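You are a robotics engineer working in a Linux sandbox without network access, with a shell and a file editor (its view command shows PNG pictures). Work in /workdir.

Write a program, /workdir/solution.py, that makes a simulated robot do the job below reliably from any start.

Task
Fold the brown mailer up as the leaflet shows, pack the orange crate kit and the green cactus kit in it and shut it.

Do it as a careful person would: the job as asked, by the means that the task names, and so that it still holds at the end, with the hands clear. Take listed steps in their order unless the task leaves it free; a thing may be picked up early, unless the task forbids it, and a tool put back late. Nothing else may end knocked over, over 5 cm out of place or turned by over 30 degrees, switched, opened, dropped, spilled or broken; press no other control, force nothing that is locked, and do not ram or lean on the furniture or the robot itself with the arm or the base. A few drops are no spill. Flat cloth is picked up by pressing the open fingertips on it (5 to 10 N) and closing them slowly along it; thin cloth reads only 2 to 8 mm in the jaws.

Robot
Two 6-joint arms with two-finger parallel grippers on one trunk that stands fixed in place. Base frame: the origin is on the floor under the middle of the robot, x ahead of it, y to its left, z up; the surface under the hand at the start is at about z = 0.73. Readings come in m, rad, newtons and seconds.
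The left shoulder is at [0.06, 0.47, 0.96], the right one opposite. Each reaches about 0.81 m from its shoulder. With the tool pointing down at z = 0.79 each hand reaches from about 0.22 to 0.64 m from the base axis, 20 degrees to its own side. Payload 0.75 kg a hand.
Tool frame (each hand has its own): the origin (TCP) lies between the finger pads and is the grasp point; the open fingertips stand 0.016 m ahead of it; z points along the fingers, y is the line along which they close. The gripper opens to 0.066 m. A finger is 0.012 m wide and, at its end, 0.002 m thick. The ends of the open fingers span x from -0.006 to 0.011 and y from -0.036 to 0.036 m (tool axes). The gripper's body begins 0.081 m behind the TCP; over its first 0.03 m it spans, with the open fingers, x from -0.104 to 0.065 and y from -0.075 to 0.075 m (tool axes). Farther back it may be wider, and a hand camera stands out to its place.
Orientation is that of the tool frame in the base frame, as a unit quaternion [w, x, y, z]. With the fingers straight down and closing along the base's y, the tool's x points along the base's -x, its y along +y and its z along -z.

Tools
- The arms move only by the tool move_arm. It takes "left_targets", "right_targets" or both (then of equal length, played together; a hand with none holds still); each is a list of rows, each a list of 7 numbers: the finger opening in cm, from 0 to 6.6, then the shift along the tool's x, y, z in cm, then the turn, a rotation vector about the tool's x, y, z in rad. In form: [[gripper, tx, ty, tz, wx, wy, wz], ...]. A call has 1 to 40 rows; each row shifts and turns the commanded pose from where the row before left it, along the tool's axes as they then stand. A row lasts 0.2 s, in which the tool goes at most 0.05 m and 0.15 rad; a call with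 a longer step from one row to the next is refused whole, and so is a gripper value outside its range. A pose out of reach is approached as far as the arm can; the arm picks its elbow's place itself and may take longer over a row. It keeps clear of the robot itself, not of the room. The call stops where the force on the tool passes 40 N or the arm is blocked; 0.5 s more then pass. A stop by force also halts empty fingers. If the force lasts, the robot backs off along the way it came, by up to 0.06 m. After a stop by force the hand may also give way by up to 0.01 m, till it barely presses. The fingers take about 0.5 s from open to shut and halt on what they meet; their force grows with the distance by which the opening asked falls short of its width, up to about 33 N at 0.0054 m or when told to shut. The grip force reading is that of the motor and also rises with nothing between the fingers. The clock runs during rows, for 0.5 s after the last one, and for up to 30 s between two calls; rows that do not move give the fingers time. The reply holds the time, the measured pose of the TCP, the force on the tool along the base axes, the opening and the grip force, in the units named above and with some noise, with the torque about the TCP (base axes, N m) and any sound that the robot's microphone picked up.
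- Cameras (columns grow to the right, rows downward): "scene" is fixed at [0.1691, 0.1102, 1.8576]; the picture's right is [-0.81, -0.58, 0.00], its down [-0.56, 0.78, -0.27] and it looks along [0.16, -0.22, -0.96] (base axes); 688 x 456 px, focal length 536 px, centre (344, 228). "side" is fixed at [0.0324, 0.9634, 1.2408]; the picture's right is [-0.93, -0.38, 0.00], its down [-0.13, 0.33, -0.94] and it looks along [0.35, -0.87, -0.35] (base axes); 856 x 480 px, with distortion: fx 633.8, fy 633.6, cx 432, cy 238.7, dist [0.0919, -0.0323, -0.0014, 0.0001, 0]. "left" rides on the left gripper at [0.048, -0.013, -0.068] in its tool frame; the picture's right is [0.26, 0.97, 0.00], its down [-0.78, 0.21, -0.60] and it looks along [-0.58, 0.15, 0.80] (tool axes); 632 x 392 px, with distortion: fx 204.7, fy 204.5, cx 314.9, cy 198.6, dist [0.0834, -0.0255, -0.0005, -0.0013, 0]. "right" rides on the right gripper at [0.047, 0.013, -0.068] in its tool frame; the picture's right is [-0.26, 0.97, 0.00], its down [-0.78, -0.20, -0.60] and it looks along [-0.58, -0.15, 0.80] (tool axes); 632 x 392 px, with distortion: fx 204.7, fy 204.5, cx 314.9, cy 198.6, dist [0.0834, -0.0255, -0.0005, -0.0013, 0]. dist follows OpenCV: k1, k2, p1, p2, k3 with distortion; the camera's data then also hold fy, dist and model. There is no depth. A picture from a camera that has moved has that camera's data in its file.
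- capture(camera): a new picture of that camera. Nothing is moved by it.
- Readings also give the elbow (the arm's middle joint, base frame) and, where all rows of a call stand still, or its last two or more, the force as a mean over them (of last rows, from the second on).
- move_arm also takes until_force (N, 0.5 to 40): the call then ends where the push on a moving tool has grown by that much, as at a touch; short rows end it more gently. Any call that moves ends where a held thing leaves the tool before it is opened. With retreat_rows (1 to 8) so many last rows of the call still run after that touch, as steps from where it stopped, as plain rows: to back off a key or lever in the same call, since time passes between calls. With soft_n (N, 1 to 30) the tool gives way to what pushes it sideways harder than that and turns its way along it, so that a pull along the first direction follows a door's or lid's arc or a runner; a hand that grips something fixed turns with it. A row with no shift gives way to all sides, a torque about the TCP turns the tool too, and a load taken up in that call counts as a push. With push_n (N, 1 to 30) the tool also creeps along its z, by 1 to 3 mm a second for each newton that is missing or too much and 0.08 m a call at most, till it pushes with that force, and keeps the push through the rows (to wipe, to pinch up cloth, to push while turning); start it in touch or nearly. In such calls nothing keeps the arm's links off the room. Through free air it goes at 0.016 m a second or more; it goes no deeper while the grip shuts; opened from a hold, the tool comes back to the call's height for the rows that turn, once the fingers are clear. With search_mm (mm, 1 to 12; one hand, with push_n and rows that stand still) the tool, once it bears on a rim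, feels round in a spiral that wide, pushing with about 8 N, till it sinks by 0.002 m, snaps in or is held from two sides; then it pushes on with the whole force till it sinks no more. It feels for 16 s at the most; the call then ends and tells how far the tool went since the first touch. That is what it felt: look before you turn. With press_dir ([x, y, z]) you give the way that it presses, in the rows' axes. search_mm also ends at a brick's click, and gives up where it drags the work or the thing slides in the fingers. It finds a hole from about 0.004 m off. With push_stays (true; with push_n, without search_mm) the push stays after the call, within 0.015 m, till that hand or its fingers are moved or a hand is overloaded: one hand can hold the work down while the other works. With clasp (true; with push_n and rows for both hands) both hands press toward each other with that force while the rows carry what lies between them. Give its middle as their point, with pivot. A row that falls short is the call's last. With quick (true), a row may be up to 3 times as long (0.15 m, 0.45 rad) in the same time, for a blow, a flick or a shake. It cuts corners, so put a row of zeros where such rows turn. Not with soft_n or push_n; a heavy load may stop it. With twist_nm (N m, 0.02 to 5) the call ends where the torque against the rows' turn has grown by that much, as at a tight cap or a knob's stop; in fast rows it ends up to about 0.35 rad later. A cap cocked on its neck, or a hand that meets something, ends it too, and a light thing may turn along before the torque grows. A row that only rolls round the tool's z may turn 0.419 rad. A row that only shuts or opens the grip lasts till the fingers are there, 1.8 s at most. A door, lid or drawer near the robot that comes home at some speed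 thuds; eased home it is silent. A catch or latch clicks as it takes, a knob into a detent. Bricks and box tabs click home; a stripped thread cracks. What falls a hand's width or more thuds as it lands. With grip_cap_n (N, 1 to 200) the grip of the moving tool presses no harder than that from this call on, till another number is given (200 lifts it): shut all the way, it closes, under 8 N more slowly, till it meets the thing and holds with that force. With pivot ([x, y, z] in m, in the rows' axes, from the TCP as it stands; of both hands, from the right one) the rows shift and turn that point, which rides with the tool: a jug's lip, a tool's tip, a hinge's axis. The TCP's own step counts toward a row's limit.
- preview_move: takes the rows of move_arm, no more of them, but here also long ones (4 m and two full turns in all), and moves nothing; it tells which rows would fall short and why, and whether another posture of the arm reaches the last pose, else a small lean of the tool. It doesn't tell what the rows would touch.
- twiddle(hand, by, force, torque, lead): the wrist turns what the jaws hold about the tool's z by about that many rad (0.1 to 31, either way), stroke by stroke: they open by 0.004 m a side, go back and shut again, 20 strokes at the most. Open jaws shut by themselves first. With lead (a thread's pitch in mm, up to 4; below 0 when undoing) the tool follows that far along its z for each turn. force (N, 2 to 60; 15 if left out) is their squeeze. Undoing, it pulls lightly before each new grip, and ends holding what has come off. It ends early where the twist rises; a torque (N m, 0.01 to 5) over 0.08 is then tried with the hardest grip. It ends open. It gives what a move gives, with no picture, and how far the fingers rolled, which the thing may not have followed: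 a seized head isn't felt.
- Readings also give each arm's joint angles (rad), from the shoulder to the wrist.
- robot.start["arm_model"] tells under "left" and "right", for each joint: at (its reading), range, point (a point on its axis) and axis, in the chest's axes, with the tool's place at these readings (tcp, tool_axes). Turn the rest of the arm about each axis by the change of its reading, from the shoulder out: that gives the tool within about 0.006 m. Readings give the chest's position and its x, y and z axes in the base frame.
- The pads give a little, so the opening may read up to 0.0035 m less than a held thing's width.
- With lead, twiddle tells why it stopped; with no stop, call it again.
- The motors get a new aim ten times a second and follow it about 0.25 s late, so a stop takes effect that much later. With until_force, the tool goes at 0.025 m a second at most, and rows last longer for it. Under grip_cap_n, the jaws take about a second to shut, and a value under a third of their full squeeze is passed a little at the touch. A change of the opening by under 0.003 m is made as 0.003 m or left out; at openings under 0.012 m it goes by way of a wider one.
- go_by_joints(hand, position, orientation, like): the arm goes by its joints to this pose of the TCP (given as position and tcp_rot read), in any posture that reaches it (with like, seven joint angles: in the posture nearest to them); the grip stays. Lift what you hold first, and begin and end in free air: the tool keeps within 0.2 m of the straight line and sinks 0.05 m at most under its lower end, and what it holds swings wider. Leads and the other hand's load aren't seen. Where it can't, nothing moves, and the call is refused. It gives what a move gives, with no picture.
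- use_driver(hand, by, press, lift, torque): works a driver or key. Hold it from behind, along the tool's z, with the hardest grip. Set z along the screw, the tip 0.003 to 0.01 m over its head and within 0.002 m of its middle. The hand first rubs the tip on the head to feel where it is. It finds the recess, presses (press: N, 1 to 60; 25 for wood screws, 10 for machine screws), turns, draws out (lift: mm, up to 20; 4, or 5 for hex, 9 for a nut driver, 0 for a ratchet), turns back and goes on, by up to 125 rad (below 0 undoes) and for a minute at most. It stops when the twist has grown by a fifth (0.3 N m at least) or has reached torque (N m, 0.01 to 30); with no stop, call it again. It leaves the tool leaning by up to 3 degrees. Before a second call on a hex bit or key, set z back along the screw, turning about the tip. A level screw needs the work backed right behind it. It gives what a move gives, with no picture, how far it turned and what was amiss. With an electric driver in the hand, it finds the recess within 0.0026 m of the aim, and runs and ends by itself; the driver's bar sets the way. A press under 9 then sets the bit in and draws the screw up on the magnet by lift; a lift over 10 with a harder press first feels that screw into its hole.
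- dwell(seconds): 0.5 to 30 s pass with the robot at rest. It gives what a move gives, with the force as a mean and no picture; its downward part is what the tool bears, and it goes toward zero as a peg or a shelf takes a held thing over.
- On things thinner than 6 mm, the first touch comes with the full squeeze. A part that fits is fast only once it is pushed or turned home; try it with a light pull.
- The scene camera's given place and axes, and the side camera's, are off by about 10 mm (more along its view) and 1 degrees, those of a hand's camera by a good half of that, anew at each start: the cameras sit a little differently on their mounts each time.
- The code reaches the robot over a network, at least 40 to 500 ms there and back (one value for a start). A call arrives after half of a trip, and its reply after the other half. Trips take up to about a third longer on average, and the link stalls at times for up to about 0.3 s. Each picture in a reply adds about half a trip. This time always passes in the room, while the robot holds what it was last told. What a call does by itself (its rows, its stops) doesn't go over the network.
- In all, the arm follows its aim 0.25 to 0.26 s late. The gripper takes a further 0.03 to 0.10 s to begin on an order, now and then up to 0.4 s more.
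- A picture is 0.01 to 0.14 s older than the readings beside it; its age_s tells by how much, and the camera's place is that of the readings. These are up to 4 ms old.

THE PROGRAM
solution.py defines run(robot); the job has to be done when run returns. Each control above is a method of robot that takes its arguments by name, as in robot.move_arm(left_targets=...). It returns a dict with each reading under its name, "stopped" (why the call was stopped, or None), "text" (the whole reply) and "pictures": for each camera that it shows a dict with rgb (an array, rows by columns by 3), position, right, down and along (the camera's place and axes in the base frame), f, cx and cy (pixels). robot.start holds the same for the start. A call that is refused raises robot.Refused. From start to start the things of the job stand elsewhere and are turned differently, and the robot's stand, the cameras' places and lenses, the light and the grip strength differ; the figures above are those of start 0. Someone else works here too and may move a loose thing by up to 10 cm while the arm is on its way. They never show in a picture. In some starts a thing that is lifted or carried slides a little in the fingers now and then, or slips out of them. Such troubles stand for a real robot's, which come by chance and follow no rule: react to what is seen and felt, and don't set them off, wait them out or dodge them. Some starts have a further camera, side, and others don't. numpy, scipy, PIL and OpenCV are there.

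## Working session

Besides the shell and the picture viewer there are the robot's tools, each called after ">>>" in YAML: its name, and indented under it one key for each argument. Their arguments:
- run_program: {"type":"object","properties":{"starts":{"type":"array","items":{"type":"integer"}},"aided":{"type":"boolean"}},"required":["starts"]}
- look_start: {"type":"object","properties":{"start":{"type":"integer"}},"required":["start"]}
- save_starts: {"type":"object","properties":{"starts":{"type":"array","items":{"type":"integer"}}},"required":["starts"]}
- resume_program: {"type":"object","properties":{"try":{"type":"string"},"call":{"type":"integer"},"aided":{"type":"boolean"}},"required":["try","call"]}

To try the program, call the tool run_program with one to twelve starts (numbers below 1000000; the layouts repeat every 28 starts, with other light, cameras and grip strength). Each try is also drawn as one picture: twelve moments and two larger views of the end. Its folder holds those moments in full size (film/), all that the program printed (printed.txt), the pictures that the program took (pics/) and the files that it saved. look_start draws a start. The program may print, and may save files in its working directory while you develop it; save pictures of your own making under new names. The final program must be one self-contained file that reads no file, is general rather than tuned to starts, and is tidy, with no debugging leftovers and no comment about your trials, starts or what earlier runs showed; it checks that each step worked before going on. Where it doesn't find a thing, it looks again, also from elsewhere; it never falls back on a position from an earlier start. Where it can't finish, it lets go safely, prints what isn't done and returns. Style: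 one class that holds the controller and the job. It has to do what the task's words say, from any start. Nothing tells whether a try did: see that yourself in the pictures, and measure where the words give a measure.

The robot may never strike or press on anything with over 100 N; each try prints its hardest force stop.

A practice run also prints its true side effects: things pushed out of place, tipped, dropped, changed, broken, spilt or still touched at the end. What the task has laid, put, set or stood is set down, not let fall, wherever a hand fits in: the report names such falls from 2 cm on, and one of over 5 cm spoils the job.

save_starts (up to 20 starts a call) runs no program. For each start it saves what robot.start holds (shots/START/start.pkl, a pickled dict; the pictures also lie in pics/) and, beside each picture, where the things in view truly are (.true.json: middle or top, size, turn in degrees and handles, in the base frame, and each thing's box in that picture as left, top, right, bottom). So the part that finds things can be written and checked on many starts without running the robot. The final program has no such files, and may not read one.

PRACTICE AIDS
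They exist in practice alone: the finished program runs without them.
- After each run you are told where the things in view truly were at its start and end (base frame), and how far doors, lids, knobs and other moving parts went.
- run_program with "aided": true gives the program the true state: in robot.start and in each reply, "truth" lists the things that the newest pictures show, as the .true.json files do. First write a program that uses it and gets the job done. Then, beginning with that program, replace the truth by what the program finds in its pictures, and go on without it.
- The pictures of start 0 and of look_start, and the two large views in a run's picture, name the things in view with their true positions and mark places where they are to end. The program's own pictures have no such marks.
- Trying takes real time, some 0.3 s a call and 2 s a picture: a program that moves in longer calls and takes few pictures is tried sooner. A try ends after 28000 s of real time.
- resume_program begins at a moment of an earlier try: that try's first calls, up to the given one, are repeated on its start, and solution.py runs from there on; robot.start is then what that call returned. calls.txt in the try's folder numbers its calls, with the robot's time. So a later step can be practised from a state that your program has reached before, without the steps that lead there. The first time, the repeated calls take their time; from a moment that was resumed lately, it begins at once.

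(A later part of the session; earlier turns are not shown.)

>>> run_program:
  starts: [288,295,299,300,301,302,281,289,291,304,283,305]
  aided: false

```text
start 288: the program ran to its end; ended at 1268 s after 644 calls; force stops 4, the hardest at 40 N; side effects: none; picture: runs/115_start288/film.png
truly, at the start (base frame, m): brown mailer middle [0.309, -0.123, 0.731], turned -101.0 degrees; orange crate kit middle [0.581, 0.101, 0.738], turned -174.0 degrees; brown mailer inside top [0.313, -0.124, 0.733], turned -101.0 degrees; green cactus kit middle [0.468, 0.193, 0.739], turned -155.0 degrees; pink-potted cactus middle [0.48, 0.265, 0.753], turned -81.0 degrees; brown mailer left inner wall middle [0.347, 0.063, 0.731], turned to 0.0 degrees (shut 90.0, open 0.0); brown mailer left wall top middle [0.34, 0.029, 0.731], turned to 0.0 degrees (shut 90.0, open 0.0); blue-potted cactus middle [0.54, 0.265, 0.745], turned -63.0 degrees; red-potted cactus middle [0.48, 0.325, 0.745], turned -90.0 degrees; brown mailer left outer wall middle [0.333, -0.005, 0.731], turned to -0.0 degrees (shut 90.0, open 0.0); brown mailer left back ear middle [0.416, -0.032, 0.731], turned to 0.0 degrees (shut 90.0, open 0.0); yellow-potted cactus middle [0.54, 0.325, 0.747], turned -72.0 degrees; brown mailer back wall middle [0.396, -0.14, 0.731], turned to -0.0 degrees (shut 90.0, open 0.0); brown mailer left front ear middle [0.246, 0.002, 0.731], turned to -0.0 degrees (shut 90.0, open 0.0); white-potted cactus middle [0.6, 0.265, 0.749], turned -45.0 degrees; brown mailer front wall middle [0.223, -0.105, 0.731], turned to 0.0 degrees (shut 90.0, open 0.0)
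truly, at the end (base frame, m): brown mailer middle [0.39, -0.076, 0.731], turned -59.0 degrees; orange crate kit middle [0.35, 0.404, 0.738], turned -135.0 degrees; brown mailer inside top [0.393, -0.074, 0.733], turned -59.0 degrees; green cactus kit middle [0.349, 0.285, 0.739], turned 44.0 degrees; brown mailer left lid wing middle [0.42, 0.06, 0.843], turned to 1.0 degrees (shut 90.0, open 0.0); brown mailer left inner wall middle [0.324, 0.032, 0.803], turned to 24.7 degrees (shut 90.0, open 0.0); brown mailer left wall top middle [0.317, 0.043, 0.771], turned to 55.4 degrees (shut 90.0, open 0.0); brown mailer right front ear middle [0.408, -0.167, 0.761], turned to 84.2 degrees (shut 90.0, open 0.0); brown mailer left back ear middle [0.381, 0.02, 0.768], turned to 85.4 degrees (shut 90.0, open 0.0); brown mailer front wall middle [0.342, -0.106, 0.763], turned to 90.6 degrees (shut 90.0, open 0.0); brown mailer left outer wall middle [0.33, 0.021, 0.75], turned to 35.2 degrees (shut 90.0, open 0.0); brown mailer left front ear middle [0.318, -0.019, 0.761], turned to 86.5 degrees (shut 90.0, open 0.0); brown mailer right outer wall middle [0.452, -0.179, 0.732], turned to 0.5 degrees (shut 90.0, open 0.0); brown mailer right back ear middle [0.471, -0.128, 0.768], turned to 86.7 degrees (shut 90.0, open 0.0); brown mailer right wall top middle [0.47, -0.209, 0.732], turned to -0.1 degrees (shut 90.0, open 0.0); brown mailer tuck flap middle [0.498, -0.011, 0.92], turned to -0.1 degrees (shut 90.0, open 0.0)
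truly, parts that move: brown mailer left inner wall turns from 90 (shut) to 0 (open) degrees: 0 at the start, -0.1 to 54 on the way, 24.7 at the end; brown mailer left wall top turns from 90 (shut) to 0 (open) degrees: 0 at the start, -1.2 to 98.1 on the way, 55.4 at the end; brown mailer left outer wall turns from 90 (shut) to 0 (open) degrees: -0 at the start, -0 to 90.4 on the way, 35.2 at the end; brown mailer left back ear turns from 90 (shut) to 0 (open) degrees: 0 at the start, -1.4 to 164.9 on the way, 85.4 at the end; brown mailer back wall turns from 90 (shut) to 0 (open) degrees: -0 at the start, -0 to 135.5 on the way, 70 at the end; brown mailer left front ear turns from 90 (shut) to 0 (open) degrees: -0 at the start, -75.7 to 165.8 on the way, 86.5 at the end; brown mailer front wall turns from 90 (shut) to 0 (open) degrees: 0 at the start, 0 to 160.5 on the way, 90.6 at the end; brown mailer right inner wall turns from 90 (shut) to 0 (open) degrees: 0 at the start, -0.1 to 0.6 on the way, 0.2 at the end
A try to lift the front wall did not work: its check failed.
A try to fold the left side wall did not work: the side wall does not roll.
A try to fold the left side wall did not work: the side wall does not roll.
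A try to fold the left side wall did not work: stopped in row 2 (right hand): the force on the tool passed its limit at 40 N (the readings are from after the stop); the commanded pose is now the measured one.
A try to fold the left side wall did not work: stopped in row 2 (right hand): the force on the tool passed its limit at 40 N (the readings are from after the stop); the commanded pose is now the measured one.
A try to fold the left side wall did not work: the jaws missed the back ear.
A try to fold the left side wall did not work: the jaws missed the back ear.
Stopped, could not fold the left side wall: the jaws missed the back ear. Not done: fold the left side wall; fold the right side wall; pack the orange kit; pack the green kit; fold the left wing; bend the tuck flap; fold the right wing; shut the lid

start 295: the program ran to its end; ended at 970 s after 679 calls; force stops 0; side effects: none; picture: runs/115_start295/film.png
truly, at the start (base frame, m): brown mailer middle [0.391, -0.126, 0.731], turned -112.0 degrees; orange crate kit middle [0.605, 0.122, 0.738], turned -85.0 degrees; brown mailer inside top [0.395, -0.127, 0.733], turned -112.0 degrees; green cactus kit middle [0.326, 0.119, 0.739], turned -77.0 degrees; brown mailer front wall middle [0.309, -0.093, 0.731], turned to 0.0 degrees (shut 90.0, open 0.0); brown mailer right front ear middle [0.27, -0.196, 0.731], turned to -0.0 degrees (shut 90.0, open 0.0); brown mailer right outer wall middle [0.347, -0.237, 0.731], turned to -0.0 degrees (shut 90.0, open 0.0); brown mailer right wall top middle [0.334, -0.27, 0.731], turned to 0.0 degrees (shut 90.0, open 0.0); brown mailer left front ear middle [0.351, 0.008, 0.731], turned to -0.0 degrees (shut 90.0, open 0.0); plant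 shelf board middle [0.475, 0.624, 0.734], turned -89.0 degrees; brown mailer back wall middle [0.473, -0.158, 0.731], turned to -0.0 degrees (shut 90.0, open 0.0); brown mailer right back ear middle [0.431, -0.26, 0.731], turned to 0.0 degrees (shut 90.0, open 0.0); brown mailer right inner wall middle [0.322, -0.302, 0.731], turned to 0.0 degrees (shut 90.0, open 0.0); brown mailer left outer wall middle [0.435, -0.014, 0.731], turned to -0.0 degrees (shut 90.0, open 0.0); plant shelf board middle [0.536, 0.624, 0.734], turned -91.0 degrees; brown mailer left wall top middle [0.448, 0.018, 0.731], turned to 0.0 degrees (shut 90.0, open 0.0)
truly, at the end (base frame, m): brown mailer middle [0.375, -0.028, 0.731], turned -90.0 degrees; orange crate kit middle [0.382, -0.058, 0.741], turned 179.0 degrees; brown mailer inside top [0.379, -0.028, 0.733], turned -90.0 degrees; green cactus kit middle [0.382, 0.003, 0.742], turned -1.0 degrees; brown mailer right wall top middle [0.375, -0.113, 0.795], turned to 82.4 degrees (shut 90.0, open 0.0); brown mailer left wall top middle [0.376, 0.057, 0.795], turned to 80.4 degrees (shut 90.0, open 0.0); brown mailer right outer wall middle [0.375, -0.117, 0.763], turned to 89.6 degrees (shut 90.0, open 0.0); brown mailer right lid wing middle [0.376, -0.105, 0.769], turned to 90.5 degrees (shut 90.0, open 0.0); brown mailer right inner wall middle [0.375, -0.11, 0.764], turned to 96.9 degrees (shut 90.0, open 0.0); brown mailer left outer wall middle [0.376, 0.06, 0.763], turned to 89.6 degrees (shut 90.0, open 0.0); brown mailer right back ear middle [0.405, -0.114, 0.761], turned to 89.5 degrees (shut 90.0, open 0.0); brown mailer right front ear middle [0.343, -0.113, 0.762], turned to 89.5 degrees (shut 90.0, open 0.0);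 brown mailer left lid wing middle [0.377, 0.048, 0.769], turned to 91.4 degrees (shut 90.0, open 0.0); brown mailer left inner wall middle [0.376, 0.053, 0.765], turned to 98.8 degrees (shut 90.0, open 0.0); brown mailer left front ear middle [0.344, 0.057, 0.762], turned to 89.5 degrees (shut 90.0, open 0.0); brown mailer left back ear middle [0.407, 0.057, 0.761], turned to 89.5 degrees (shut 90.0, open 0.0)
truly, parts that move: brown mailer front wall turns from 90 (shut) to 0 (open) degrees: 0 at the start, 0 to 160.5 on the way, 89.2 at the end; brown mailer right front ear turns from 90 (shut) to 0 (open) degrees: -0 at the start, -75.7 to 167.5 on the way, 89.5 at the end; brown mailer right outer wall turns from 90 (shut) to 0 (open) degrees: -0 at the start, -0 to 90.4 on the way, 89.6 at the end; brown mailer right wall top turns from 90 (shut) to 0 (open) degrees: 0 at the start, -0.5 to 99.2 on the way, 82.4 at the end; brown mailer left front ear turns from 90 (shut) to 0 (open) degrees: -0 at the start, -75.7 to 172 on the way, 89.5 at the end; brown mailer back wall turns from 90 (shut) to 0 (open) degrees: -0 at the start, -0.1 to 136.2 on the way, 91.2 at the end; brown mailer right back ear turns from 90 (shut) to 0 (open) degrees: 0 at the start, -3.1 to 162.8 on the way, 89.5 at the end; brown mailer right inner wall turns from 90 (shut) to 0 (open) degrees: 0 at the start, -0.2 to 109.6 on the way, 96.9 at the end
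A try to pack the orange kit did not work: its check failed.

start 299: the program ran to its end; ended at 1144 s after 669 calls; force stops 0; side effects: none; picture: runs/115_start299/film.png
truly, at the start (base frame, m): brown mailer middle [0.324, -0.125, 0.731], turned -107.0 degrees; orange crate kit middle [0.526, 0.136, 0.738], turned -80.0 degrees; brown mailer inside top [0.327, -0.127, 0.733], turned -107.0 degrees; green cactus kit middle [0.385, 0.241, 0.739], turned 23.0 degrees; brown mailer front wall middle [0.24, -0.1, 0.731], turned to 0.0 degrees (shut 90.0, open 0.0); pink-potted cactus middle [0.43, 0.315, 0.753], turned -81.0 degrees; brown mailer back wall middle [0.408, -0.151, 0.731], turned to -0.0 degrees (shut 90.0, open 0.0); brown mailer left outer wall middle [0.359, -0.011, 0.731], turned to -0.0 degrees (shut 90.0, open 0.0); brown mailer right outer wall middle [0.289, -0.24, 0.731], turned to -0.0 degrees (shut 90.0, open 0.0); blue-potted cactus middle [0.49, 0.315, 0.745], turned -63.0 degrees; brown mailer left front ear middle [0.273, 0.005, 0.731], turned to -0.0 degrees (shut 90.0, open 0.0); brown mailer right front ear middle [0.209, -0.205, 0.731], turned to -0.0 degrees (shut 90.0, open 0.0); brown mailer left back ear middle [0.439, -0.046, 0.731], turned to 0.0 degrees (shut 90.0, open 0.0); brown mailer right back ear middle [0.374, -0.256, 0.731], turned to 0.0 degrees (shut 90.0, open 0.0); brown mailer left wall top middle [0.369, 0.023, 0.731], turned to 0.0 degrees (shut 90.0, open 0.0); red-potted cactus middle [0.43, 0.375, 0.745], turned -90.0 degrees
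truly, at the end (base frame, m): brown mailer middle [0.366, -0.015, 0.731], turned -91.0 degrees; orange crate kit middle [0.373, -0.045, 0.741], turned -1.0 degrees; brown mailer inside top [0.37, -0.015, 0.733], turned -91.0 degrees; green cactus kit middle [0.375, 0.016, 0.742], turned -1.0 degrees; brown mailer right wall top middle [0.365, -0.1, 0.795], turned to 81.2 degrees (shut 90.0, open 0.0); brown mailer left wall top middle [0.367, 0.07, 0.795], turned to 81.4 degrees (shut 90.0, open 0.0); brown mailer right outer wall middle [0.365, -0.104, 0.763], turned to 89.6 degrees (shut 90.0, open 0.0); brown mailer left outer wall middle [0.367, 0.073, 0.763], turned to 89.6 degrees (shut 90.0, open 0.0); brown mailer right lid wing middle [0.366, -0.091, 0.769], turned to 91.7 degrees (shut 90.0, open 0.0); brown mailer right inner wall middle [0.365, -0.096, 0.765], turned to 98.1 degrees (shut 90.0, open 0.0); brown mailer left lid wing middle [0.368, 0.061, 0.769], turned to 91.7 degrees (shut 90.0, open 0.0); brown mailer left inner wall middle [0.367, 0.066, 0.765], turned to 97.8 degrees (shut 90.0, open 0.0); brown mailer left front ear middle [0.335, 0.071, 0.762], turned to 89.5 degrees (shut 90.0, open 0.0); brown mailer right back ear middle [0.396, -0.101, 0.761], turned to 89.5 degrees (shut 90.0, open 0.0); brown mailer right front ear middle [0.333, -0.1, 0.762], turned to 89.5 degrees (shut 90.0, open 0.0); brown mailer left back ear middle [0.398, 0.07, 0.761], turned to 89.5 degrees (shut 90.0, open 0.0)
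truly, parts that move: brown mailer front wall turns from 90 (shut) to 0 (open) degrees: 0 at the start, 0 to 160.2 on the way, 89.2 at the end; brown mailer back wall turns from 90 (shut) to 0 (open) degrees: -0 at the start, -0.1 to 133.6 on the way, 91.2 at the end; brown mailer left outer wall turns from 90 (shut) to 0 (open) degrees: -0 at the start, -0 to 90.4 on the way, 89.6 at the end; brown mailer right outer wall turns from 90 (shut) to 0 (open) degrees: -0 at the start, -0 to 90.4 on the way, 89.6 at the end; brown mailer left front ear turns from 90 (shut) to 0 (open) degrees: -0 at the start, -74.9 to 165.6 on the way, 89.5 at the end; brown mailer right front ear turns from 90 (shut) to 0 (open) degrees: -0 at the start, -74.9 to 162.4 on the way, 89.5 at the end; brown mailer left back ear turns from 90 (shut) to 0 (open) degrees: 0 at the start, -0.5 to 166.1 on the way, 89.5 at the end; brown mailer right back ear turns from 90 (shut) to 0 (open) degrees: 0 at the start, -0.2 to 168.6 on the way, 89.5 at the end
A try to move the kits aside did not work: the green kit is not where it was.

start 300: the program ran to its end; ended at 999 s after 660 calls; force stops 2, the hardest at 48 N; side effects: none; picture: runs/115_start300/film.png
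truly, at the start (base frame, m): brown mailer middle [0.323, -0.122, 0.731], turned -87.0 degrees; orange crate kit middle [0.6, 0.092, 0.738], turned -51.0 degrees; brown mailer inside top [0.327, -0.121, 0.733], turned -87.0 degrees; green cactus kit middle [0.432, 0.197, 0.739], turned 3.0 degrees; brown mailer left inner wall middle [0.311, 0.067, 0.731], turned to 0.0 degrees (shut 90.0, open 0.0); brown mailer left wall top middle [0.313, 0.033, 0.731], turned to 0.0 degrees (shut 90.0, open 0.0); pink-potted cactus middle [0.43, 0.315, 0.753], turned -81.0 degrees; brown mailer left back ear middle [0.403, -0.007, 0.731], turned to 0.0 degrees (shut 90.0, open 0.0); brown mailer left outer wall middle [0.315, -0.002, 0.731], turned to -0.0 degrees (shut 90.0, open 0.0); blue-potted cactus middle [0.49, 0.315, 0.745], turned -63.0 degrees; brown mailer left lid wing middle [0.491, -0.011, 0.731], turned to 0.0 degrees (shut 90.0, open 0.0); brown mailer back wall middle [0.411, -0.116, 0.731], turned to -0.0 degrees (shut 90.0, open 0.0); red-potted cactus middle [0.43, 0.375, 0.745], turned -90.0 degrees; white-potted cactus middle [0.55, 0.315, 0.749], turned -45.0 degrees; brown mailer front wall middle [0.235, -0.127, 0.731], turned to 0.0 degrees (shut 90.0, open 0.0); brown mailer right outer wall middle [0.33, -0.241, 0.731], turned to -0.0 degrees (shut 90.0, open 0.0)
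truly, at the end (base frame, m): brown mailer middle [0.362, -0.011, 0.731], turned -91.0 degrees; orange crate kit middle [0.368, -0.044, 0.741], turned 2.0 degrees; brown mailer inside top [0.366, -0.011, 0.733], turned -91.0 degrees; green cactus kit middle [0.369, 0.018, 0.742], turned -2.0 degrees; brown mailer right wall top middle [0.36, -0.096, 0.795], turned to 82.2 degrees (shut 90.0, open 0.0); brown mailer left wall top middle [0.364, 0.074, 0.795], turned to 81.2 degrees (shut 90.0, open 0.0); brown mailer right outer wall middle [0.36, -0.1, 0.763], turned to 89.6 degrees (shut 90.0, open 0.0); brown mailer left outer wall middle [0.364, 0.077, 0.763], turned to 89.6 degrees (shut 90.0, open 0.0); brown mailer right lid wing middle [0.361, -0.088, 0.769], turned to 90.0 degrees (shut 90.0, open 0.0); brown mailer left lid wing middle [0.365, 0.066, 0.769], turned to 90.2 degrees (shut 90.0, open 0.0); brown mailer right inner wall middle [0.36, -0.093, 0.764], turned to 97.0 degrees (shut 90.0, open 0.0); brown mailer left inner wall middle [0.364, 0.07, 0.765], turned to 98.1 degrees (shut 90.0, open 0.0); brown mailer left front ear middle [0.332, 0.075, 0.762], turned to 89.5 degrees (shut 90.0, open 0.0); brown mailer right front ear middle [0.328, -0.096, 0.762], turned to 89.5 degrees (shut 90.0, open 0.0); brown mailer right back ear middle [0.391, -0.097, 0.761], turned to 89.5 degrees (shut 90.0, open 0.0); brown mailer left back ear middle [0.395, 0.073, 0.761], turned to 89.5 degrees (shut 90.0, open 0.0)
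truly, parts that move: brown mailer left inner wall turns from 90 (shut) to 0 (open) degrees: 0 at the start, -0.2 to 109.3 on the way, 98.1 at the end; brown mailer left wall top turns from 90 (shut) to 0 (open) degrees: 0 at the start, -0.3 to 98.1 on the way, 81.2 at the end; brown mailer left back ear turns from 90 (shut) to 0 (open) degrees: 0 at the start, -1.3 to 162.3 on the way, 89.5 at the end; brown mailer left outer wall turns from 90 (shut) to 0 (open) degrees: -0 at the start, -0.1 to 90.4 on the way, 89.6 at the end; brown mailer left lid wing turns from 90 (shut) to 0 (open) degrees: 0 at the start, -0.4 to 171.9 on the way, 90.2 at the end; brown mailer back wall turns from 90 (shut) to 0 (open) degrees: -0 at the start, -0.1 to 135 on the way, 91.2 at the end; brown mailer front wall turns from 90 (shut) to 0 (open) degrees: 0 at the start, 0 to 160.7 on the way, 89.2 at the end; brown mailer right outer wall turns from 90 (shut) to 0 (open) degrees: -0 at the start, -0 to 90.4 on the way, 89.6 at the end
A try to pack the green kit did not work: the green kit slipped out.

start 301: the program ran to its end; ended at 1146 s after 685 calls; force stops 0; side effects: none; picture: runs/115_start301/film.png
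truly, at the start (base frame, m): brown mailer middle [0.297, -0.045, 0.731], turned -93.0 degrees; orange crate kit middle [0.491, 0.193, 0.738], turned -96.0 degrees; brown mailer inside top [0.301, -0.046, 0.733], turned -93.0 degrees; green cactus kit middle [0.346, 0.296, 0.739], turned -103.0 degrees; pink-potted cactus middle [0.43, 0.365, 0.753], turned -81.0 degrees; brown mailer right back ear middle [0.377, -0.16, 0.731], turned to 0.0 degrees (shut 90.0, open 0.0); brown mailer back wall middle [0.385, -0.051, 0.731], turned to -0.0 degrees (shut 90.0, open 0.0); blue-potted cactus middle [0.49, 0.365, 0.745], turned -63.0 degrees; brown mailer right outer wall middle [0.29, -0.165, 0.731], turned to -0.0 degrees (shut 90.0, open 0.0); red-potted cactus middle [0.43, 0.425, 0.745], turned -90.0 degrees; brown mailer right wall top middle [0.288, -0.2, 0.731], turned to 0.0 degrees (shut 90.0, open 0.0); yellow-potted cactus middle [0.49, 0.425, 0.747], turned -72.0 degrees; brown mailer right lid wing middle [0.465, -0.156, 0.731], turned to 0.0 degrees (shut 90.0, open 0.0); brown mailer right inner wall middle [0.285, -0.234, 0.731], turned to 0.0 degrees (shut 90.0, open 0.0); brown mailer right front ear middle [0.204, -0.15, 0.731], turned to -0.0 degrees (shut 90.0, open 0.0); brown mailer lid middle [0.471, -0.056, 0.731], turned to -0.0 degrees (shut 90.0, open 0.0)
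truly, at the end (base frame, m): brown mailer middle [0.37, -0.016, 0.731], turned -89.0 degrees; orange crate kit middle [0.377, -0.048, 0.741], turned 0.0 degrees; brown mailer inside top [0.374, -0.016, 0.733], turned -89.0 degrees; green cactus kit middle [0.373, 0.012, 0.742], turned 180.0 degrees; brown mailer right wall top middle [0.371, -0.102, 0.795], turned to 81.4 degrees (shut 90.0, open 0.0); brown mailer left wall top middle [0.369, 0.069, 0.795], turned to 82.8 degrees (shut 90.0, open 0.0); brown mailer right outer wall middle [0.371, -0.105, 0.763], turned to 89.6 degrees (shut 90.0, open 0.0); brown mailer left outer wall middle [0.369, 0.072, 0.763], turned to 89.6 degrees (shut 90.0, open 0.0); brown mailer right lid wing middle [0.372, -0.093, 0.769], turned to 90.7 degrees (shut 90.0, open 0.0); brown mailer right inner wall middle [0.371, -0.098, 0.765], turned to 97.9 degrees (shut 90.0, open 0.0); brown mailer right front ear middle [0.339, -0.102, 0.762], turned to 89.5 degrees (shut 90.0, open 0.0); brown mailer left lid wing middle [0.37, 0.06, 0.769], turned to 91.1 degrees (shut 90.0, open 0.0); brown mailer left inner wall middle [0.369, 0.065, 0.764], turned to 96.5 degrees (shut 90.0, open 0.0); brown mailer left front ear middle [0.337, 0.068, 0.762], turned to 89.5 degrees (shut 90.0, open 0.0); brown mailer right back ear middle [0.402, -0.101, 0.761], turned to 89.5 degrees (shut 90.0, open 0.0); brown mailer left back ear middle [0.399, 0.069, 0.761], turned to 89.5 degrees (shut 90.0, open 0.0)
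truly, parts that move: brown mailer right back ear turns from 90 (shut) to 0 (open) degrees: 0 at the start, -2.6 to 163.6 on the way, 89.5 at the end; brown mailer back wall turns from 90 (shut) to 0 (open) degrees: -0 at the start, -0.1 to 135.9 on the way, 91.2 at the end; brown mailer right outer wall turns from 90 (shut) to 0 (open) degrees: -0 at the start, -0 to 90.4 on the way, 89.6 at the end; brown mailer right wall top turns from 90 (shut) to 0 (open) degrees: 0 at the start, -1.5 to 99.3 on the way, 81.4 at the end; brown mailer right lid wing turns from 90 (shut) to 0 (open) degrees: 0 at the start, -2.9 to 172 on the way, 90.7 at the end; brown mailer right inner wall turns from 90 (shut) to 0 (open) degrees: 0 at the start, -0.2 to 107.1 on the way, 97.9 at the end; brown mailer right front ear turns from 90 (shut) to 0 (open) degrees: -0 at the start, -74.8 to 163.3 on the way, 89.5 at the end; brown mailer lid turns from 90 (shut) to 0 (open) degrees: -0 at the start, -13.3 to 91.2 on the way, 91.2 at the end
A try to lift the front wall did not work: its check failed.

start 302: the program ran to its end; ended at 1016 s after 618 calls; force stops 0; side effects: none; picture: runs/115_start302/film.png
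truly, at the start (base frame, m): brown mailer middle [0.329, -0.164, 0.731], turned -63.0 degrees; orange crate kit middle [0.497, 0.169, 0.738], turned -60.0 degrees; brown mailer inside top [0.333, -0.162, 0.733], turned -63.0 degrees; green cactus kit middle [0.367, 0.048, 0.739], turned 153.0 degrees; brown mailer left back ear middle [0.357, -0.027, 0.731], turned to 0.0 degrees (shut 90.0, open 0.0); brown mailer left lid wing middle [0.44, 0.005, 0.731], turned to 0.0 degrees (shut 90.0, open 0.0); brown mailer left inner wall middle [0.243, 0.004, 0.731], turned to 0.0 degrees (shut 90.0, open 0.0); brown mailer left wall top middle [0.259, -0.026, 0.731], turned to 0.0 degrees (shut 90.0, open 0.0); brown mailer front wall middle [0.251, -0.204, 0.731], turned to 0.0 degrees (shut 90.0, open 0.0); brown mailer left outer wall middle [0.275, -0.057, 0.731], turned to -0.0 degrees (shut 90.0, open 0.0); brown mailer back wall middle [0.408, -0.124, 0.731], turned to -0.0 degrees (shut 90.0, open 0.0); brown mailer left front ear middle [0.202, -0.105, 0.731], turned to -0.0 degrees (shut 90.0, open 0.0); brown mailer right outer wall middle [0.384, -0.271, 0.731], turned to -0.0 degrees (shut 90.0, open 0.0); brown mailer right front ear middle [0.302, -0.301, 0.731], turned to -0.0 degrees (shut 90.0, open 0.0); brown mailer right back ear middle [0.456, -0.223, 0.731], turned to 0.0 degrees (shut 90.0, open 0.0); brown mailer lid middle [0.485, -0.085, 0.731], turned to -0.0 degrees (shut 90.0, open 0.0)
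truly, at the end (base frame, m): brown mailer middle [0.364, -0.019, 0.731], turned -92.0 degrees; orange crate kit middle [0.371, -0.048, 0.741], turned 0.0 degrees; brown mailer inside top [0.368, -0.019, 0.733], turned -92.0 degrees; green cactus kit middle [0.37, 0.011, 0.742], turned -3.0 degrees; brown mailer right wall top middle [0.362, -0.104, 0.795], turned to 82.2 degrees (shut 90.0, open 0.0); brown mailer left wall top middle [0.367, 0.067, 0.795], turned to 84.9 degrees (shut 90.0, open 0.0); brown mailer right outer wall middle [0.362, -0.107, 0.763], turned to 89.6 degrees (shut 90.0, open 0.0); brown mailer left outer wall middle [0.367, 0.07, 0.763], turned to 89.6 degrees (shut 90.0, open 0.0); brown mailer right inner wall middle [0.362, -0.1, 0.764], turned to 97.1 degrees (shut 90.0, open 0.0); brown mailer right lid wing middle [0.363, -0.094, 0.769], turned to 93.2 degrees (shut 90.0, open 0.0); brown mailer left lid wing middle [0.368, 0.058, 0.769], turned to 90.6 degrees (shut 90.0, open 0.0); brown mailer right back ear middle [0.393, -0.105, 0.761], turned to 89.5 degrees (shut 90.0, open 0.0); brown mailer left inner wall middle [0.367, 0.063, 0.764], turned to 94.4 degrees (shut 90.0, open 0.0); brown mailer left front ear middle [0.335, 0.067, 0.762], turned to 89.5 degrees (shut 90.0, open 0.0); brown mailer right front ear middle [0.33, -0.103, 0.762], turned to 89.5 degrees (shut 90.0, open 0.0); brown mailer left back ear middle [0.398, 0.065, 0.761], turned to 89.5 degrees (shut 90.0, open 0.0)
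truly, parts that move: brown mailer left back ear turns from 90 (shut) to 0 (open) degrees: 0 at the start, -1.4 to 161.6 on the way, 89.5 at the end; brown mailer left lid wing turns from 90 (shut) to 0 (open) degrees: 0 at the start, -5.7 to 171.9 on the way, 90.6 at the end; brown mailer left inner wall turns from 90 (shut) to 0 (open) degrees: 0 at the start, -51 to 109 on the way, 94.4 at the end; brown mailer left wall top turns from 90 (shut) to 0 (open) degrees: 0 at the start, -13.8 to 99 on the way, 84.9 at the end; brown mailer front wall turns from 90 (shut) to 0 (open) degrees: 0 at the start, 0 to 160.8 on the way, 89.2 at the end; brown mailer left outer wall turns from 90 (shut) to 0 (open) degrees: -0 at the start, -0 to 91.1 on the way, 89.6 at the end; brown mailer back wall turns from 90 (shut) to 0 (open) degrees: -0 at the start, -0.1 to 135.9 on the way, 91.2 at the end; brown mailer left front ear turns from 90 (shut) to 0 (open) degrees: -0 at the start, -76.7 to 164.7 on the way, 89.5 at the end

start 281: the program ran to its end; ended at 924 s after 633 calls; force stops 0; side effects: none; picture: runs/115_start281/film.png
truly, at the start (base frame, m): brown mailer middle [0.398, -0.201, 0.731], turned -36.0 degrees; orange crate kit middle [0.574, 0.127, 0.738], turned 65.0 degrees; brown mailer inside top [0.401, -0.198, 0.733], turned -36.0 degrees; green cactus kit middle [0.332, 0.078, 0.739], turned 34.0 degrees; brown mailer right front ear middle [0.437, -0.336, 0.731], turned to -0.0 degrees (shut 90.0, open 0.0); brown mailer right outer wall middle [0.496, -0.271, 0.731], turned to -0.0 degrees (shut 90.0, open 0.0); brown mailer right wall top middle [0.524, -0.292, 0.731], turned to 0.0 degrees (shut 90.0, open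 0.0); brown mailer front wall middle [0.347, -0.272, 0.731], turned to 0.0 degrees (shut 90.0, open 0.0); brown mailer right inner wall middle [0.552, -0.312, 0.731], turned to 0.0 degrees (shut 90.0, open 0.0); brown mailer right back ear middle [0.538, -0.195, 0.731], turned to 0.0 degrees (shut 90.0, open 0.0); brown mailer left back ear middle [0.36, -0.066, 0.731], turned to 0.0 degrees (shut 90.0, open 0.0); brown mailer left lid wing middle [0.419, -0.001, 0.731], turned to 0.0 degrees (shut 90.0, open 0.0); brown mailer left inner wall middle [0.245, -0.09, 0.731], turned to 0.0 degrees (shut 90.0, open 0.0); brown mailer left wall top middle [0.273, -0.11, 0.731], turned to 0.0 degrees (shut 90.0, open 0.0); brown mailer back wall middle [0.45, -0.13, 0.731], turned to -0.0 degrees (shut 90.0, open 0.0); brown mailer left front ear middle [0.258, -0.207, 0.731], turned to -0.0 degrees (shut 90.0, open 0.0)
truly, at the end (base frame, m): brown mailer middle [0.367, -0.024, 0.731], turned -90.0 degrees; orange crate kit middle [0.372, -0.056, 0.741], turned 0.0 degrees; brown mailer inside top [0.371, -0.024, 0.733], turned -90.0 degrees; green cactus kit middle [0.371, 0.004, 0.742], turned 0.0 degrees; brown mailer right wall top middle [0.368, -0.109, 0.795], turned to 81.7 degrees (shut 90.0, open 0.0); brown mailer left wall top middle [0.367, 0.061, 0.795], turned to 80.9 degrees (shut 90.0, open 0.0); brown mailer right outer wall middle [0.368, -0.113, 0.763], turned to 89.6 degrees (shut 90.0, open 0.0); brown mailer right lid wing middle [0.369, -0.101, 0.769], turned to 91.1 degrees (shut 90.0, open 0.0); brown mailer right inner wall middle [0.368, -0.106, 0.765], turned to 97.6 degrees (shut 90.0, open 0.0); brown mailer left outer wall middle [0.367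, 0.064, 0.763], turned to 89.6 degrees (shut 90.0, open 0.0); brown mailer right back ear middle [0.399, -0.109, 0.761], turned to 89.5 degrees (shut 90.0, open 0.0); brown mailer left lid wing middle [0.368, 0.053, 0.769], turned to 89.3 degrees (shut 90.0, open 0.0); pink-potted cactus middle [0.43, 0.215, 0.753], turned -81.0 degrees; brown mailer left inner wall middle [0.367, 0.057, 0.765], turned to 98.4 degrees (shut 90.0, open 0.0); brown mailer right front ear middle [0.336, -0.11, 0.762], turned to 89.5 degrees (shut 90.0, open 0.0); brown mailer left front ear middle [0.335, 0.061, 0.762], turned to 89.5 degrees (shut 90.0, open 0.0)
truly, parts that move: brown mailer right front ear turns from 90 (shut) to 0 (open) degrees: -0 at the start, -76 to 167 on the way, 89.5 at the end; brown mailer right outer wall turns from 90 (shut) to 0 (open) degrees: -0 at the start, -0 to 90.4 on the way, 89.6 at the end; brown mailer right wall top turns from 90 (shut) to 0 (open) degrees: 0 at the start, -0.7 to 99.3 on the way, 81.7 at the end; brown mailer front wall turns from 90 (shut) to 0 (open) degrees: 0 at the start, 0 to 160.6 on the way, 89.2 at the end; brown mailer right inner wall turns from 90 (shut) to 0 (open) degrees: 0 at the start, -0.2 to 108.3 on the way, 97.6 at the end; brown mailer right back ear turns from 90 (shut) to 0 (open) degrees: 0 at the start, -1 to 165.2 on the way, 89.5 at the end; brown mailer left back ear turns from 90 (shut) to 0 (open) degrees: 0 at the start, -1 to 160.6 on the way, 89.5 at the end; brown mailer left lid wing turns from 90 (shut) to 0 (open) degrees: 0 at the start, -0.5 to 172 on the way, 89.3 at the end

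start 289: the program ran to its end; ended at 1152 s after 648 calls; force stops 0; side effects: none; picture: runs/115_start289/film.png
truly, at the start (base frame, m): brown mailer middle [0.367, -0.152, 0.731], turned -125.0 degrees; orange crate kit middle [0.65, 0.11, 0.738], turned 100.0 degrees; brown mailer inside top [0.371, -0.154, 0.733], turned -125.0 degrees; green cactus kit middle [0.534, 0.093, 0.739], turned -5.0 degrees; brown mailer back wall middle [0.439, -0.203, 0.731], turned to -0.0 degrees (shut 90.0, open 0.0); brown mailer right outer wall middle [0.298, -0.25, 0.731], turned to -0.0 degrees (shut 90.0, open 0.0); brown mailer right back ear middle [0.374, -0.292, 0.731], turned to 0.0 degrees (shut 90.0, open 0.0); brown mailer right wall top middle [0.278, -0.278, 0.731], turned to 0.0 degrees (shut 90.0, open 0.0); brown mailer front wall middle [0.296, -0.101, 0.731], turned to 0.0 degrees (shut 90.0, open 0.0); brown mailer right front ear middle [0.233, -0.192, 0.731], turned to -0.0 degrees (shut 90.0, open 0.0); brown mailer lid middle [0.51, -0.253, 0.731], turned to -0.0 degrees (shut 90.0, open 0.0); brown mailer right inner wall middle [0.258, -0.306, 0.731], turned to 0.0 degrees (shut 90.0, open 0.0); brown mailer right lid wing middle [0.452, -0.335, 0.731], turned to 0.0 degrees (shut 90.0, open 0.0); brown mailer left back ear middle [0.502, -0.112, 0.731], turned to 0.0 degrees (shut 90.0, open 0.0); brown mailer left outer wall middle [0.437, -0.054, 0.731], turned to -0.0 degrees (shut 90.0, open 0.0); brown mailer left front ear middle [0.36, -0.012, 0.731], turned to -0.0 degrees (shut 90.0, open 0.0)
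truly, at the end (base frame, m): brown mailer middle [0.37, -0.016, 0.731], turned -91.0 degrees; orange crate kit middle [0.373, -0.045, 0.741], turned -1.0 degrees; brown mailer inside top [0.374, -0.016, 0.733], turned -91.0 degrees; green cactus kit middle [0.378, 0.014, 0.742], turned -2.0 degrees; brown mailer right wall top middle [0.368, -0.101, 0.795], turned to 80.9 degrees (shut 90.0, open 0.0); brown mailer left wall top middle [0.372, 0.069, 0.795], turned to 81.9 degrees (shut 90.0, open 0.0); brown mailer right outer wall middle [0.368, -0.105, 0.763], turned to 89.6 degrees (shut 90.0, open 0.0); brown mailer right lid wing middle [0.369, -0.093, 0.769], turned to 91.4 degrees (shut 90.0, open 0.0); brown mailer right inner wall middle [0.368, -0.098, 0.765], turned to 98.4 degrees (shut 90.0, open 0.0); brown mailer left outer wall middle [0.372, 0.072, 0.763], turned to 89.6 degrees (shut 90.0, open 0.0); brown mailer right front ear middle [0.337, -0.101, 0.762], turned to 89.5 degrees (shut 90.0, open 0.0); brown mailer left lid wing middle [0.373, 0.061, 0.769], turned to 90.6 degrees (shut 90.0, open 0.0); brown mailer left inner wall middle [0.372, 0.065, 0.764], turned to 97.3 degrees (shut 90.0, open 0.0); brown mailer right back ear middle [0.399, -0.102, 0.761], turned to 89.5 degrees (shut 90.0, open 0.0); brown mailer left front ear middle [0.34, 0.07, 0.762], turned to 89.5 degrees (shut 90.0, open 0.0); brown mailer left back ear middle [0.403, 0.068, 0.761], turned to 89.5 degrees (shut 90.0, open 0.0)
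truly, parts that move: brown mailer back wall turns from 90 (shut) to 0 (open) degrees: -0 at the start, -0.1 to 135 on the way, 91.2 at the end; brown mailer right outer wall turns from 90 (shut) to 0 (open) degrees: -0 at the start, -0 to 90.4 on the way, 89.6 at the end; brown mailer right back ear turns from 90 (shut) to 0 (open) degrees: 0 at the start, -1.4 to 165 on the way, 89.5 at the end; brown mailer right wall top turns from 90 (shut) to 0 (open) degrees: 0 at the start, -0.6 to 99.4 on the way, 80.9 at the end; brown mailer front wall turns from 90 (shut) to 0 (open) degrees: 0 at the start, 0 to 158.5 on the way, 89.2 at the end; brown mailer right front ear turns from 90 (shut) to 0 (open) degrees: -0 at the start, -69.3 to 167.7 on the way, 89.5 at the end; brown mailer lid turns from 90 (shut) to 0 (open) degrees: -0 at the start, -17.1 to 91.2 on the way, 91.2 at the end; brown mailer right inner wall turns from 90 (shut) to 0 (open) degrees: 0 at the start, -0.1 to 109.3 on the way, 98.4 at the end

start 291: the program ran to its end; ended at 1021 s after 685 calls; force stops 0; side effects: none; picture: runs/115_start291/film.png
truly, at the start (base frame, m): brown mailer middle [0.493, -0.171, 0.731], turned 138.0 degrees; orange crate kit middle [0.341, 0.092, 0.738], turned 165.0 degrees; brown mailer inside top [0.491, -0.174, 0.733], turned 138.0 degrees; green cactus kit middle [0.568, 0.124, 0.739], turned -72.0 degrees; pink-potted cactus middle [0.48, 0.215, 0.753], turned -81.0 degrees; brown mailer left lid wing middle [0.45, -0.367, 0.731], turned to 0.0 degrees (shut 90.0, open 0.0); brown mailer left back ear middle [0.517, -0.309, 0.731], turned to 0.0 degrees (shut 90.0, open 0.0); brown mailer back wall middle [0.434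, -0.236, 0.731], turned to -0.0 degrees (shut 90.0, open 0.0); brown mailer lid middle [0.376, -0.3, 0.731], turned to -0.0 degrees (shut 90.0, open 0.0); red-potted cactus middle [0.48, 0.275, 0.745], turned -90.0 degrees; blue-potted cactus middle [0.54, 0.215, 0.745], turned -63.0 degrees; brown mailer left outer wall middle [0.582, -0.251, 0.731], turned to -0.0 degrees (shut 90.0, open 0.0); brown mailer tuck flap middle [0.321, -0.361, 0.731], turned to -0.0 degrees (shut 90.0, open 0.0); yellow-potted cactus middle [0.54, 0.275, 0.747], turned -72.0 degrees; brown mailer left wall top middle [0.608, -0.275, 0.731], turned to 0.0 degrees (shut 90.0, open 0.0); brown mailer right inner wall middle [0.353, -0.044, 0.731], turned to 0.0 degrees (shut 90.0, open 0.0)
truly, at the end (base frame, m): brown mailer middle [0.364, -0.019, 0.731], turned -91.0 degrees; orange crate kit middle [0.37, -0.051, 0.741], turned 0.0 degrees; brown mailer inside top [0.368, -0.019, 0.733], turned -91.0 degrees; green cactus kit middle [0.368, 0.008, 0.742], turned -2.0 degrees; brown mailer right wall top middle [0.362, -0.104, 0.795], turned to 81.5 degrees (shut 90.0, open 0.0); brown mailer left wall top middle [0.366, 0.066, 0.795], turned to 80.4 degrees (shut 90.0, open 0.0); brown mailer right outer wall middle [0.362, -0.108, 0.763], turned to 89.6 degrees (shut 90.0, open 0.0); brown mailer left outer wall middle [0.366, 0.069, 0.763], turned to 89.6 degrees (shut 90.0, open 0.0); brown mailer right lid wing middle [0.363, -0.096, 0.769], turned to 91.2 degrees (shut 90.0, open 0.0); brown mailer right inner wall middle [0.362, -0.101, 0.765], turned to 97.8 degrees (shut 90.0, open 0.0); brown mailer right back ear middle [0.393, -0.105, 0.761], turned to 89.5 degrees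 (shut 90.0, open 0.0); brown mailer left lid wing middle [0.367, 0.058, 0.769], turned to 90.0 degrees (shut 90.0, open 0.0); brown mailer left inner wall middle [0.366, 0.062, 0.765], turned to 98.8 degrees (shut 90.0, open 0.0); brown mailer right front ear middle [0.33, -0.104, 0.762], turned to 89.5 degrees (shut 90.0, open 0.0); brown mailer left front ear middle [0.334, 0.067, 0.762], turned to 89.5 degrees (shut 90.0, open 0.0); brown mailer left back ear middle [0.397, 0.065, 0.761], turned to 89.5 degrees (shut 90.0, open 0.0)
truly, parts that move: brown mailer left lid wing turns from 90 (shut) to 0 (open) degrees: 0 at the start, -1.5 to 171.9 on the way, 90 at the end; brown mailer left back ear turns from 90 (shut) to 0 (open) degrees: 0 at the start, -1.5 to 163.1 on the way, 89.5 at the end; brown mailer back wall turns from 90 (shut) to 0 (open) degrees: -0 at the start, -0.1 to 135 on the way, 91.2 at the end; brown mailer lid turns from 90 (shut) to 0 (open) degrees: -0 at the start, -17.2 to 91.2 on the way, 91.2 at the end; brown mailer left outer wall turns from 90 (shut) to 0 (open) degrees: -0 at the start, -0.1 to 90.4 on the way, 89.6 at the end; brown mailer tuck flap turns from 90 (shut) to 0 (open) degrees: -0 at the start, -0 to 133.1 on the way, 88.4 at the end; brown mailer left wall top turns from 90 (shut) to 0 (open) degrees: 0 at the start, -1 to 98.2 on the way, 80.4 at the end; brown mailer right inner wall turns from 90 (shut) to 0 (open) degrees: 0 at the start, -0.2 to 109.4 on the way, 97.8 at the end

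start 304: the program ran to its end; ended at 1028 s after 642 calls; force stops 0; side effects: none; picture: runs/115_start304/film.png
truly, at the start (base frame, m): brown mailer middle [0.455, -0.211, 0.731], turned -117.0 degrees; orange crate kit middle [0.634, 0.145, 0.738], turned -174.0 degrees; brown mailer inside top [0.458, -0.212, 0.733], turned -117.0 degrees; green cactus kit middle [0.446, 0.165, 0.739], turned 46.0 degrees; brown mailer front wall middle [0.377, -0.171, 0.731], turned to 0.0 degrees (shut 90.0, open 0.0); brown mailer right front ear middle [0.328, -0.269, 0.731], turned to -0.0 degrees (shut 90.0, open 0.0); brown mailer right outer wall middle [0.4, -0.318, 0.731], turned to -0.0 degrees (shut 90.0, open 0.0); brown mailer left front ear middle [0.428, -0.073, 0.731], turned to -0.0 degrees (shut 90.0, open 0.0); brown mailer right wall top middle [0.384, -0.349, 0.731], turned to 0.0 degrees (shut 90.0, open 0.0); brown mailer left outer wall middle [0.509, -0.104, 0.731], turned to -0.0 degrees (shut 90.0, open 0.0); plant shelf board middle [0.525, 0.624, 0.734], turned -89.0 degrees; brown mailer back wall middle [0.533, -0.251, 0.731], turned to -0.0 degrees (shut 90.0, open 0.0); brown mailer right inner wall middle [0.369, -0.379, 0.731], turned to 0.0 degrees (shut 90.0, open 0.0); brown mailer right back ear middle [0.482, -0.348, 0.731], turned to 0.0 degrees (shut 90.0, open 0.0); brown mailer left wall top middle [0.525, -0.073, 0.731], turned to 0.0 degrees (shut 90.0, open 0.0); brown mailer left back ear middle [0.582, -0.152, 0.731], turned to 0.0 degrees (shut 90.0, open 0.0)
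truly, at the end (base frame, m): brown mailer middle [0.367, -0.011, 0.731], turned -91.0 degrees; orange crate kit middle [0.37, -0.041, 0.741], turned 0.0 degrees; brown mailer inside top [0.371, -0.011, 0.733], turned -91.0 degrees; green cactus kit middle [0.372, 0.02, 0.742], turned 0.0 degrees; brown mailer right wall top middle [0.366, -0.096, 0.795], turned to 81.9 degrees (shut 90.0, open 0.0); brown mailer left wall top middle [0.368, 0.074, 0.795], turned to 81.5 degrees (shut 90.0, open 0.0); brown mailer right outer wall middle [0.366, -0.1, 0.763], turned to 89.6 degrees (shut 90.0, open 0.0); brown mailer right lid wing middle [0.367, -0.089, 0.769], turned to 89.1 degrees (shut 90.0, open 0.0); brown mailer left outer wall middle [0.368, 0.077, 0.763], turned to 89.6 degrees (shut 90.0, open 0.0); brown mailer right inner wall middle [0.366, -0.093, 0.764], turned to 97.4 degrees (shut 90.0, open 0.0); brown mailer right front ear middle [0.334, -0.096, 0.762], turned to 89.5 degrees (shut 90.0, open 0.0); brown mailer left lid wing middle [0.369, 0.065, 0.769], turned to 91.9 degrees (shut 90.0, open 0.0); brown mailer left inner wall middle [0.368, 0.07, 0.765], turned to 97.8 degrees (shut 90.0, open 0.0); brown mailer right back ear middle [0.397, -0.097, 0.761], turned to 89.5 degrees (shut 90.0, open 0.0); brown mailer left front ear middle [0.336, 0.074, 0.762], turned to 89.5 degrees (shut 90.0, open 0.0); brown mailer left back ear middle [0.399, 0.074, 0.761], turned to 89.5 degrees (shut 90.0, open 0.0)
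truly, parts that move: brown mailer front wall turns from 90 (shut) to 0 (open) degrees: 0 at the start, 0 to 160.2 on the way, 89.2 at the end; brown mailer right front ear turns from 90 (shut) to 0 (open) degrees: -0 at the start, -75 to 162 on the way, 89.5 at the end; brown mailer right outer wall turns from 90 (shut) to 0 (open) degrees: -0 at the start, -0 to 90.4 on the way, 89.6 at the end; brown mailer left front ear turns from 90 (shut) to 0 (open) degrees: -0 at the start, -75 to 169.8 on the way, 89.5 at the end; brown mailer right wall top turns from 90 (shut) to 0 (open) degrees: 0 at the start, -0.4 to 99.4 on the way, 81.9 at the end; brown mailer left outer wall turns from 90 (shut) to 0 (open) degrees: -0 at the start, -0.1 to 90.4 on the way, 89.6 at the end; brown mailer back wall turns from 90 (shut) to 0 (open) degrees: -0 at the start, -0 to 135.1 on the way, 91.2 at the end; brown mailer right inner wall turns from 90 (shut) to 0 (open) degrees: 0 at the start, -0.1 to 106 on the way, 97.4 at the end

start 283: the program ran to its end; ended at 1147 s after 627 calls; force stops 0; side effects: none; picture: runs/115_start283/film.png
truly, at the start (base frame, m): brown mailer middle [0.319, -0.123, 0.731], turned -95.0 degrees; orange crate kit middle [0.583, 0.101, 0.738], turned -137.0 degrees; brown mailer inside top [0.323, -0.123, 0.733], turned -95.0 degrees; green cactus kit middle [0.458, 0.105, 0.739], turned 73.0 degrees; plant shelf board middle [0.475, 0.624, 0.734], turned -89.0 degrees; brown mailer right back ear middle [0.396, -0.24, 0.731], turned to 0.0 degrees (shut 90.0, open 0.0); brown mailer right lid wing middle [0.485, -0.238, 0.731], turned to 0.0 degrees (shut 90.0, open 0.0); plant shelf board middle [0.536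, 0.624, 0.734], turned -91.0 degrees; brown mailer right wall top middle [0.306, -0.277, 0.731], turned to 0.0 degrees (shut 90.0, open 0.0); brown mailer right outer wall middle [0.309, -0.243, 0.731], turned to -0.0 degrees (shut 90.0, open 0.0); brown mailer right inner wall middle [0.303, -0.312, 0.731], turned to 0.0 degrees (shut 90.0, open 0.0); brown mailer back wall middle [0.407, -0.131, 0.731], turned to -0.0 degrees (shut 90.0, open 0.0); brown mailer lid middle [0.493, -0.138, 0.731], turned to -0.0 degrees (shut 90.0, open 0.0); brown mailer tuck flap middle [0.575, -0.145, 0.731], turned to -0.0 degrees (shut 90.0, open 0.0); plant shelf board middle [0.597, 0.624, 0.734], turned -90.0 degrees; brown mailer right front ear middle [0.224, -0.225, 0.731], turned to -0.0 degrees (shut 90.0, open 0.0)
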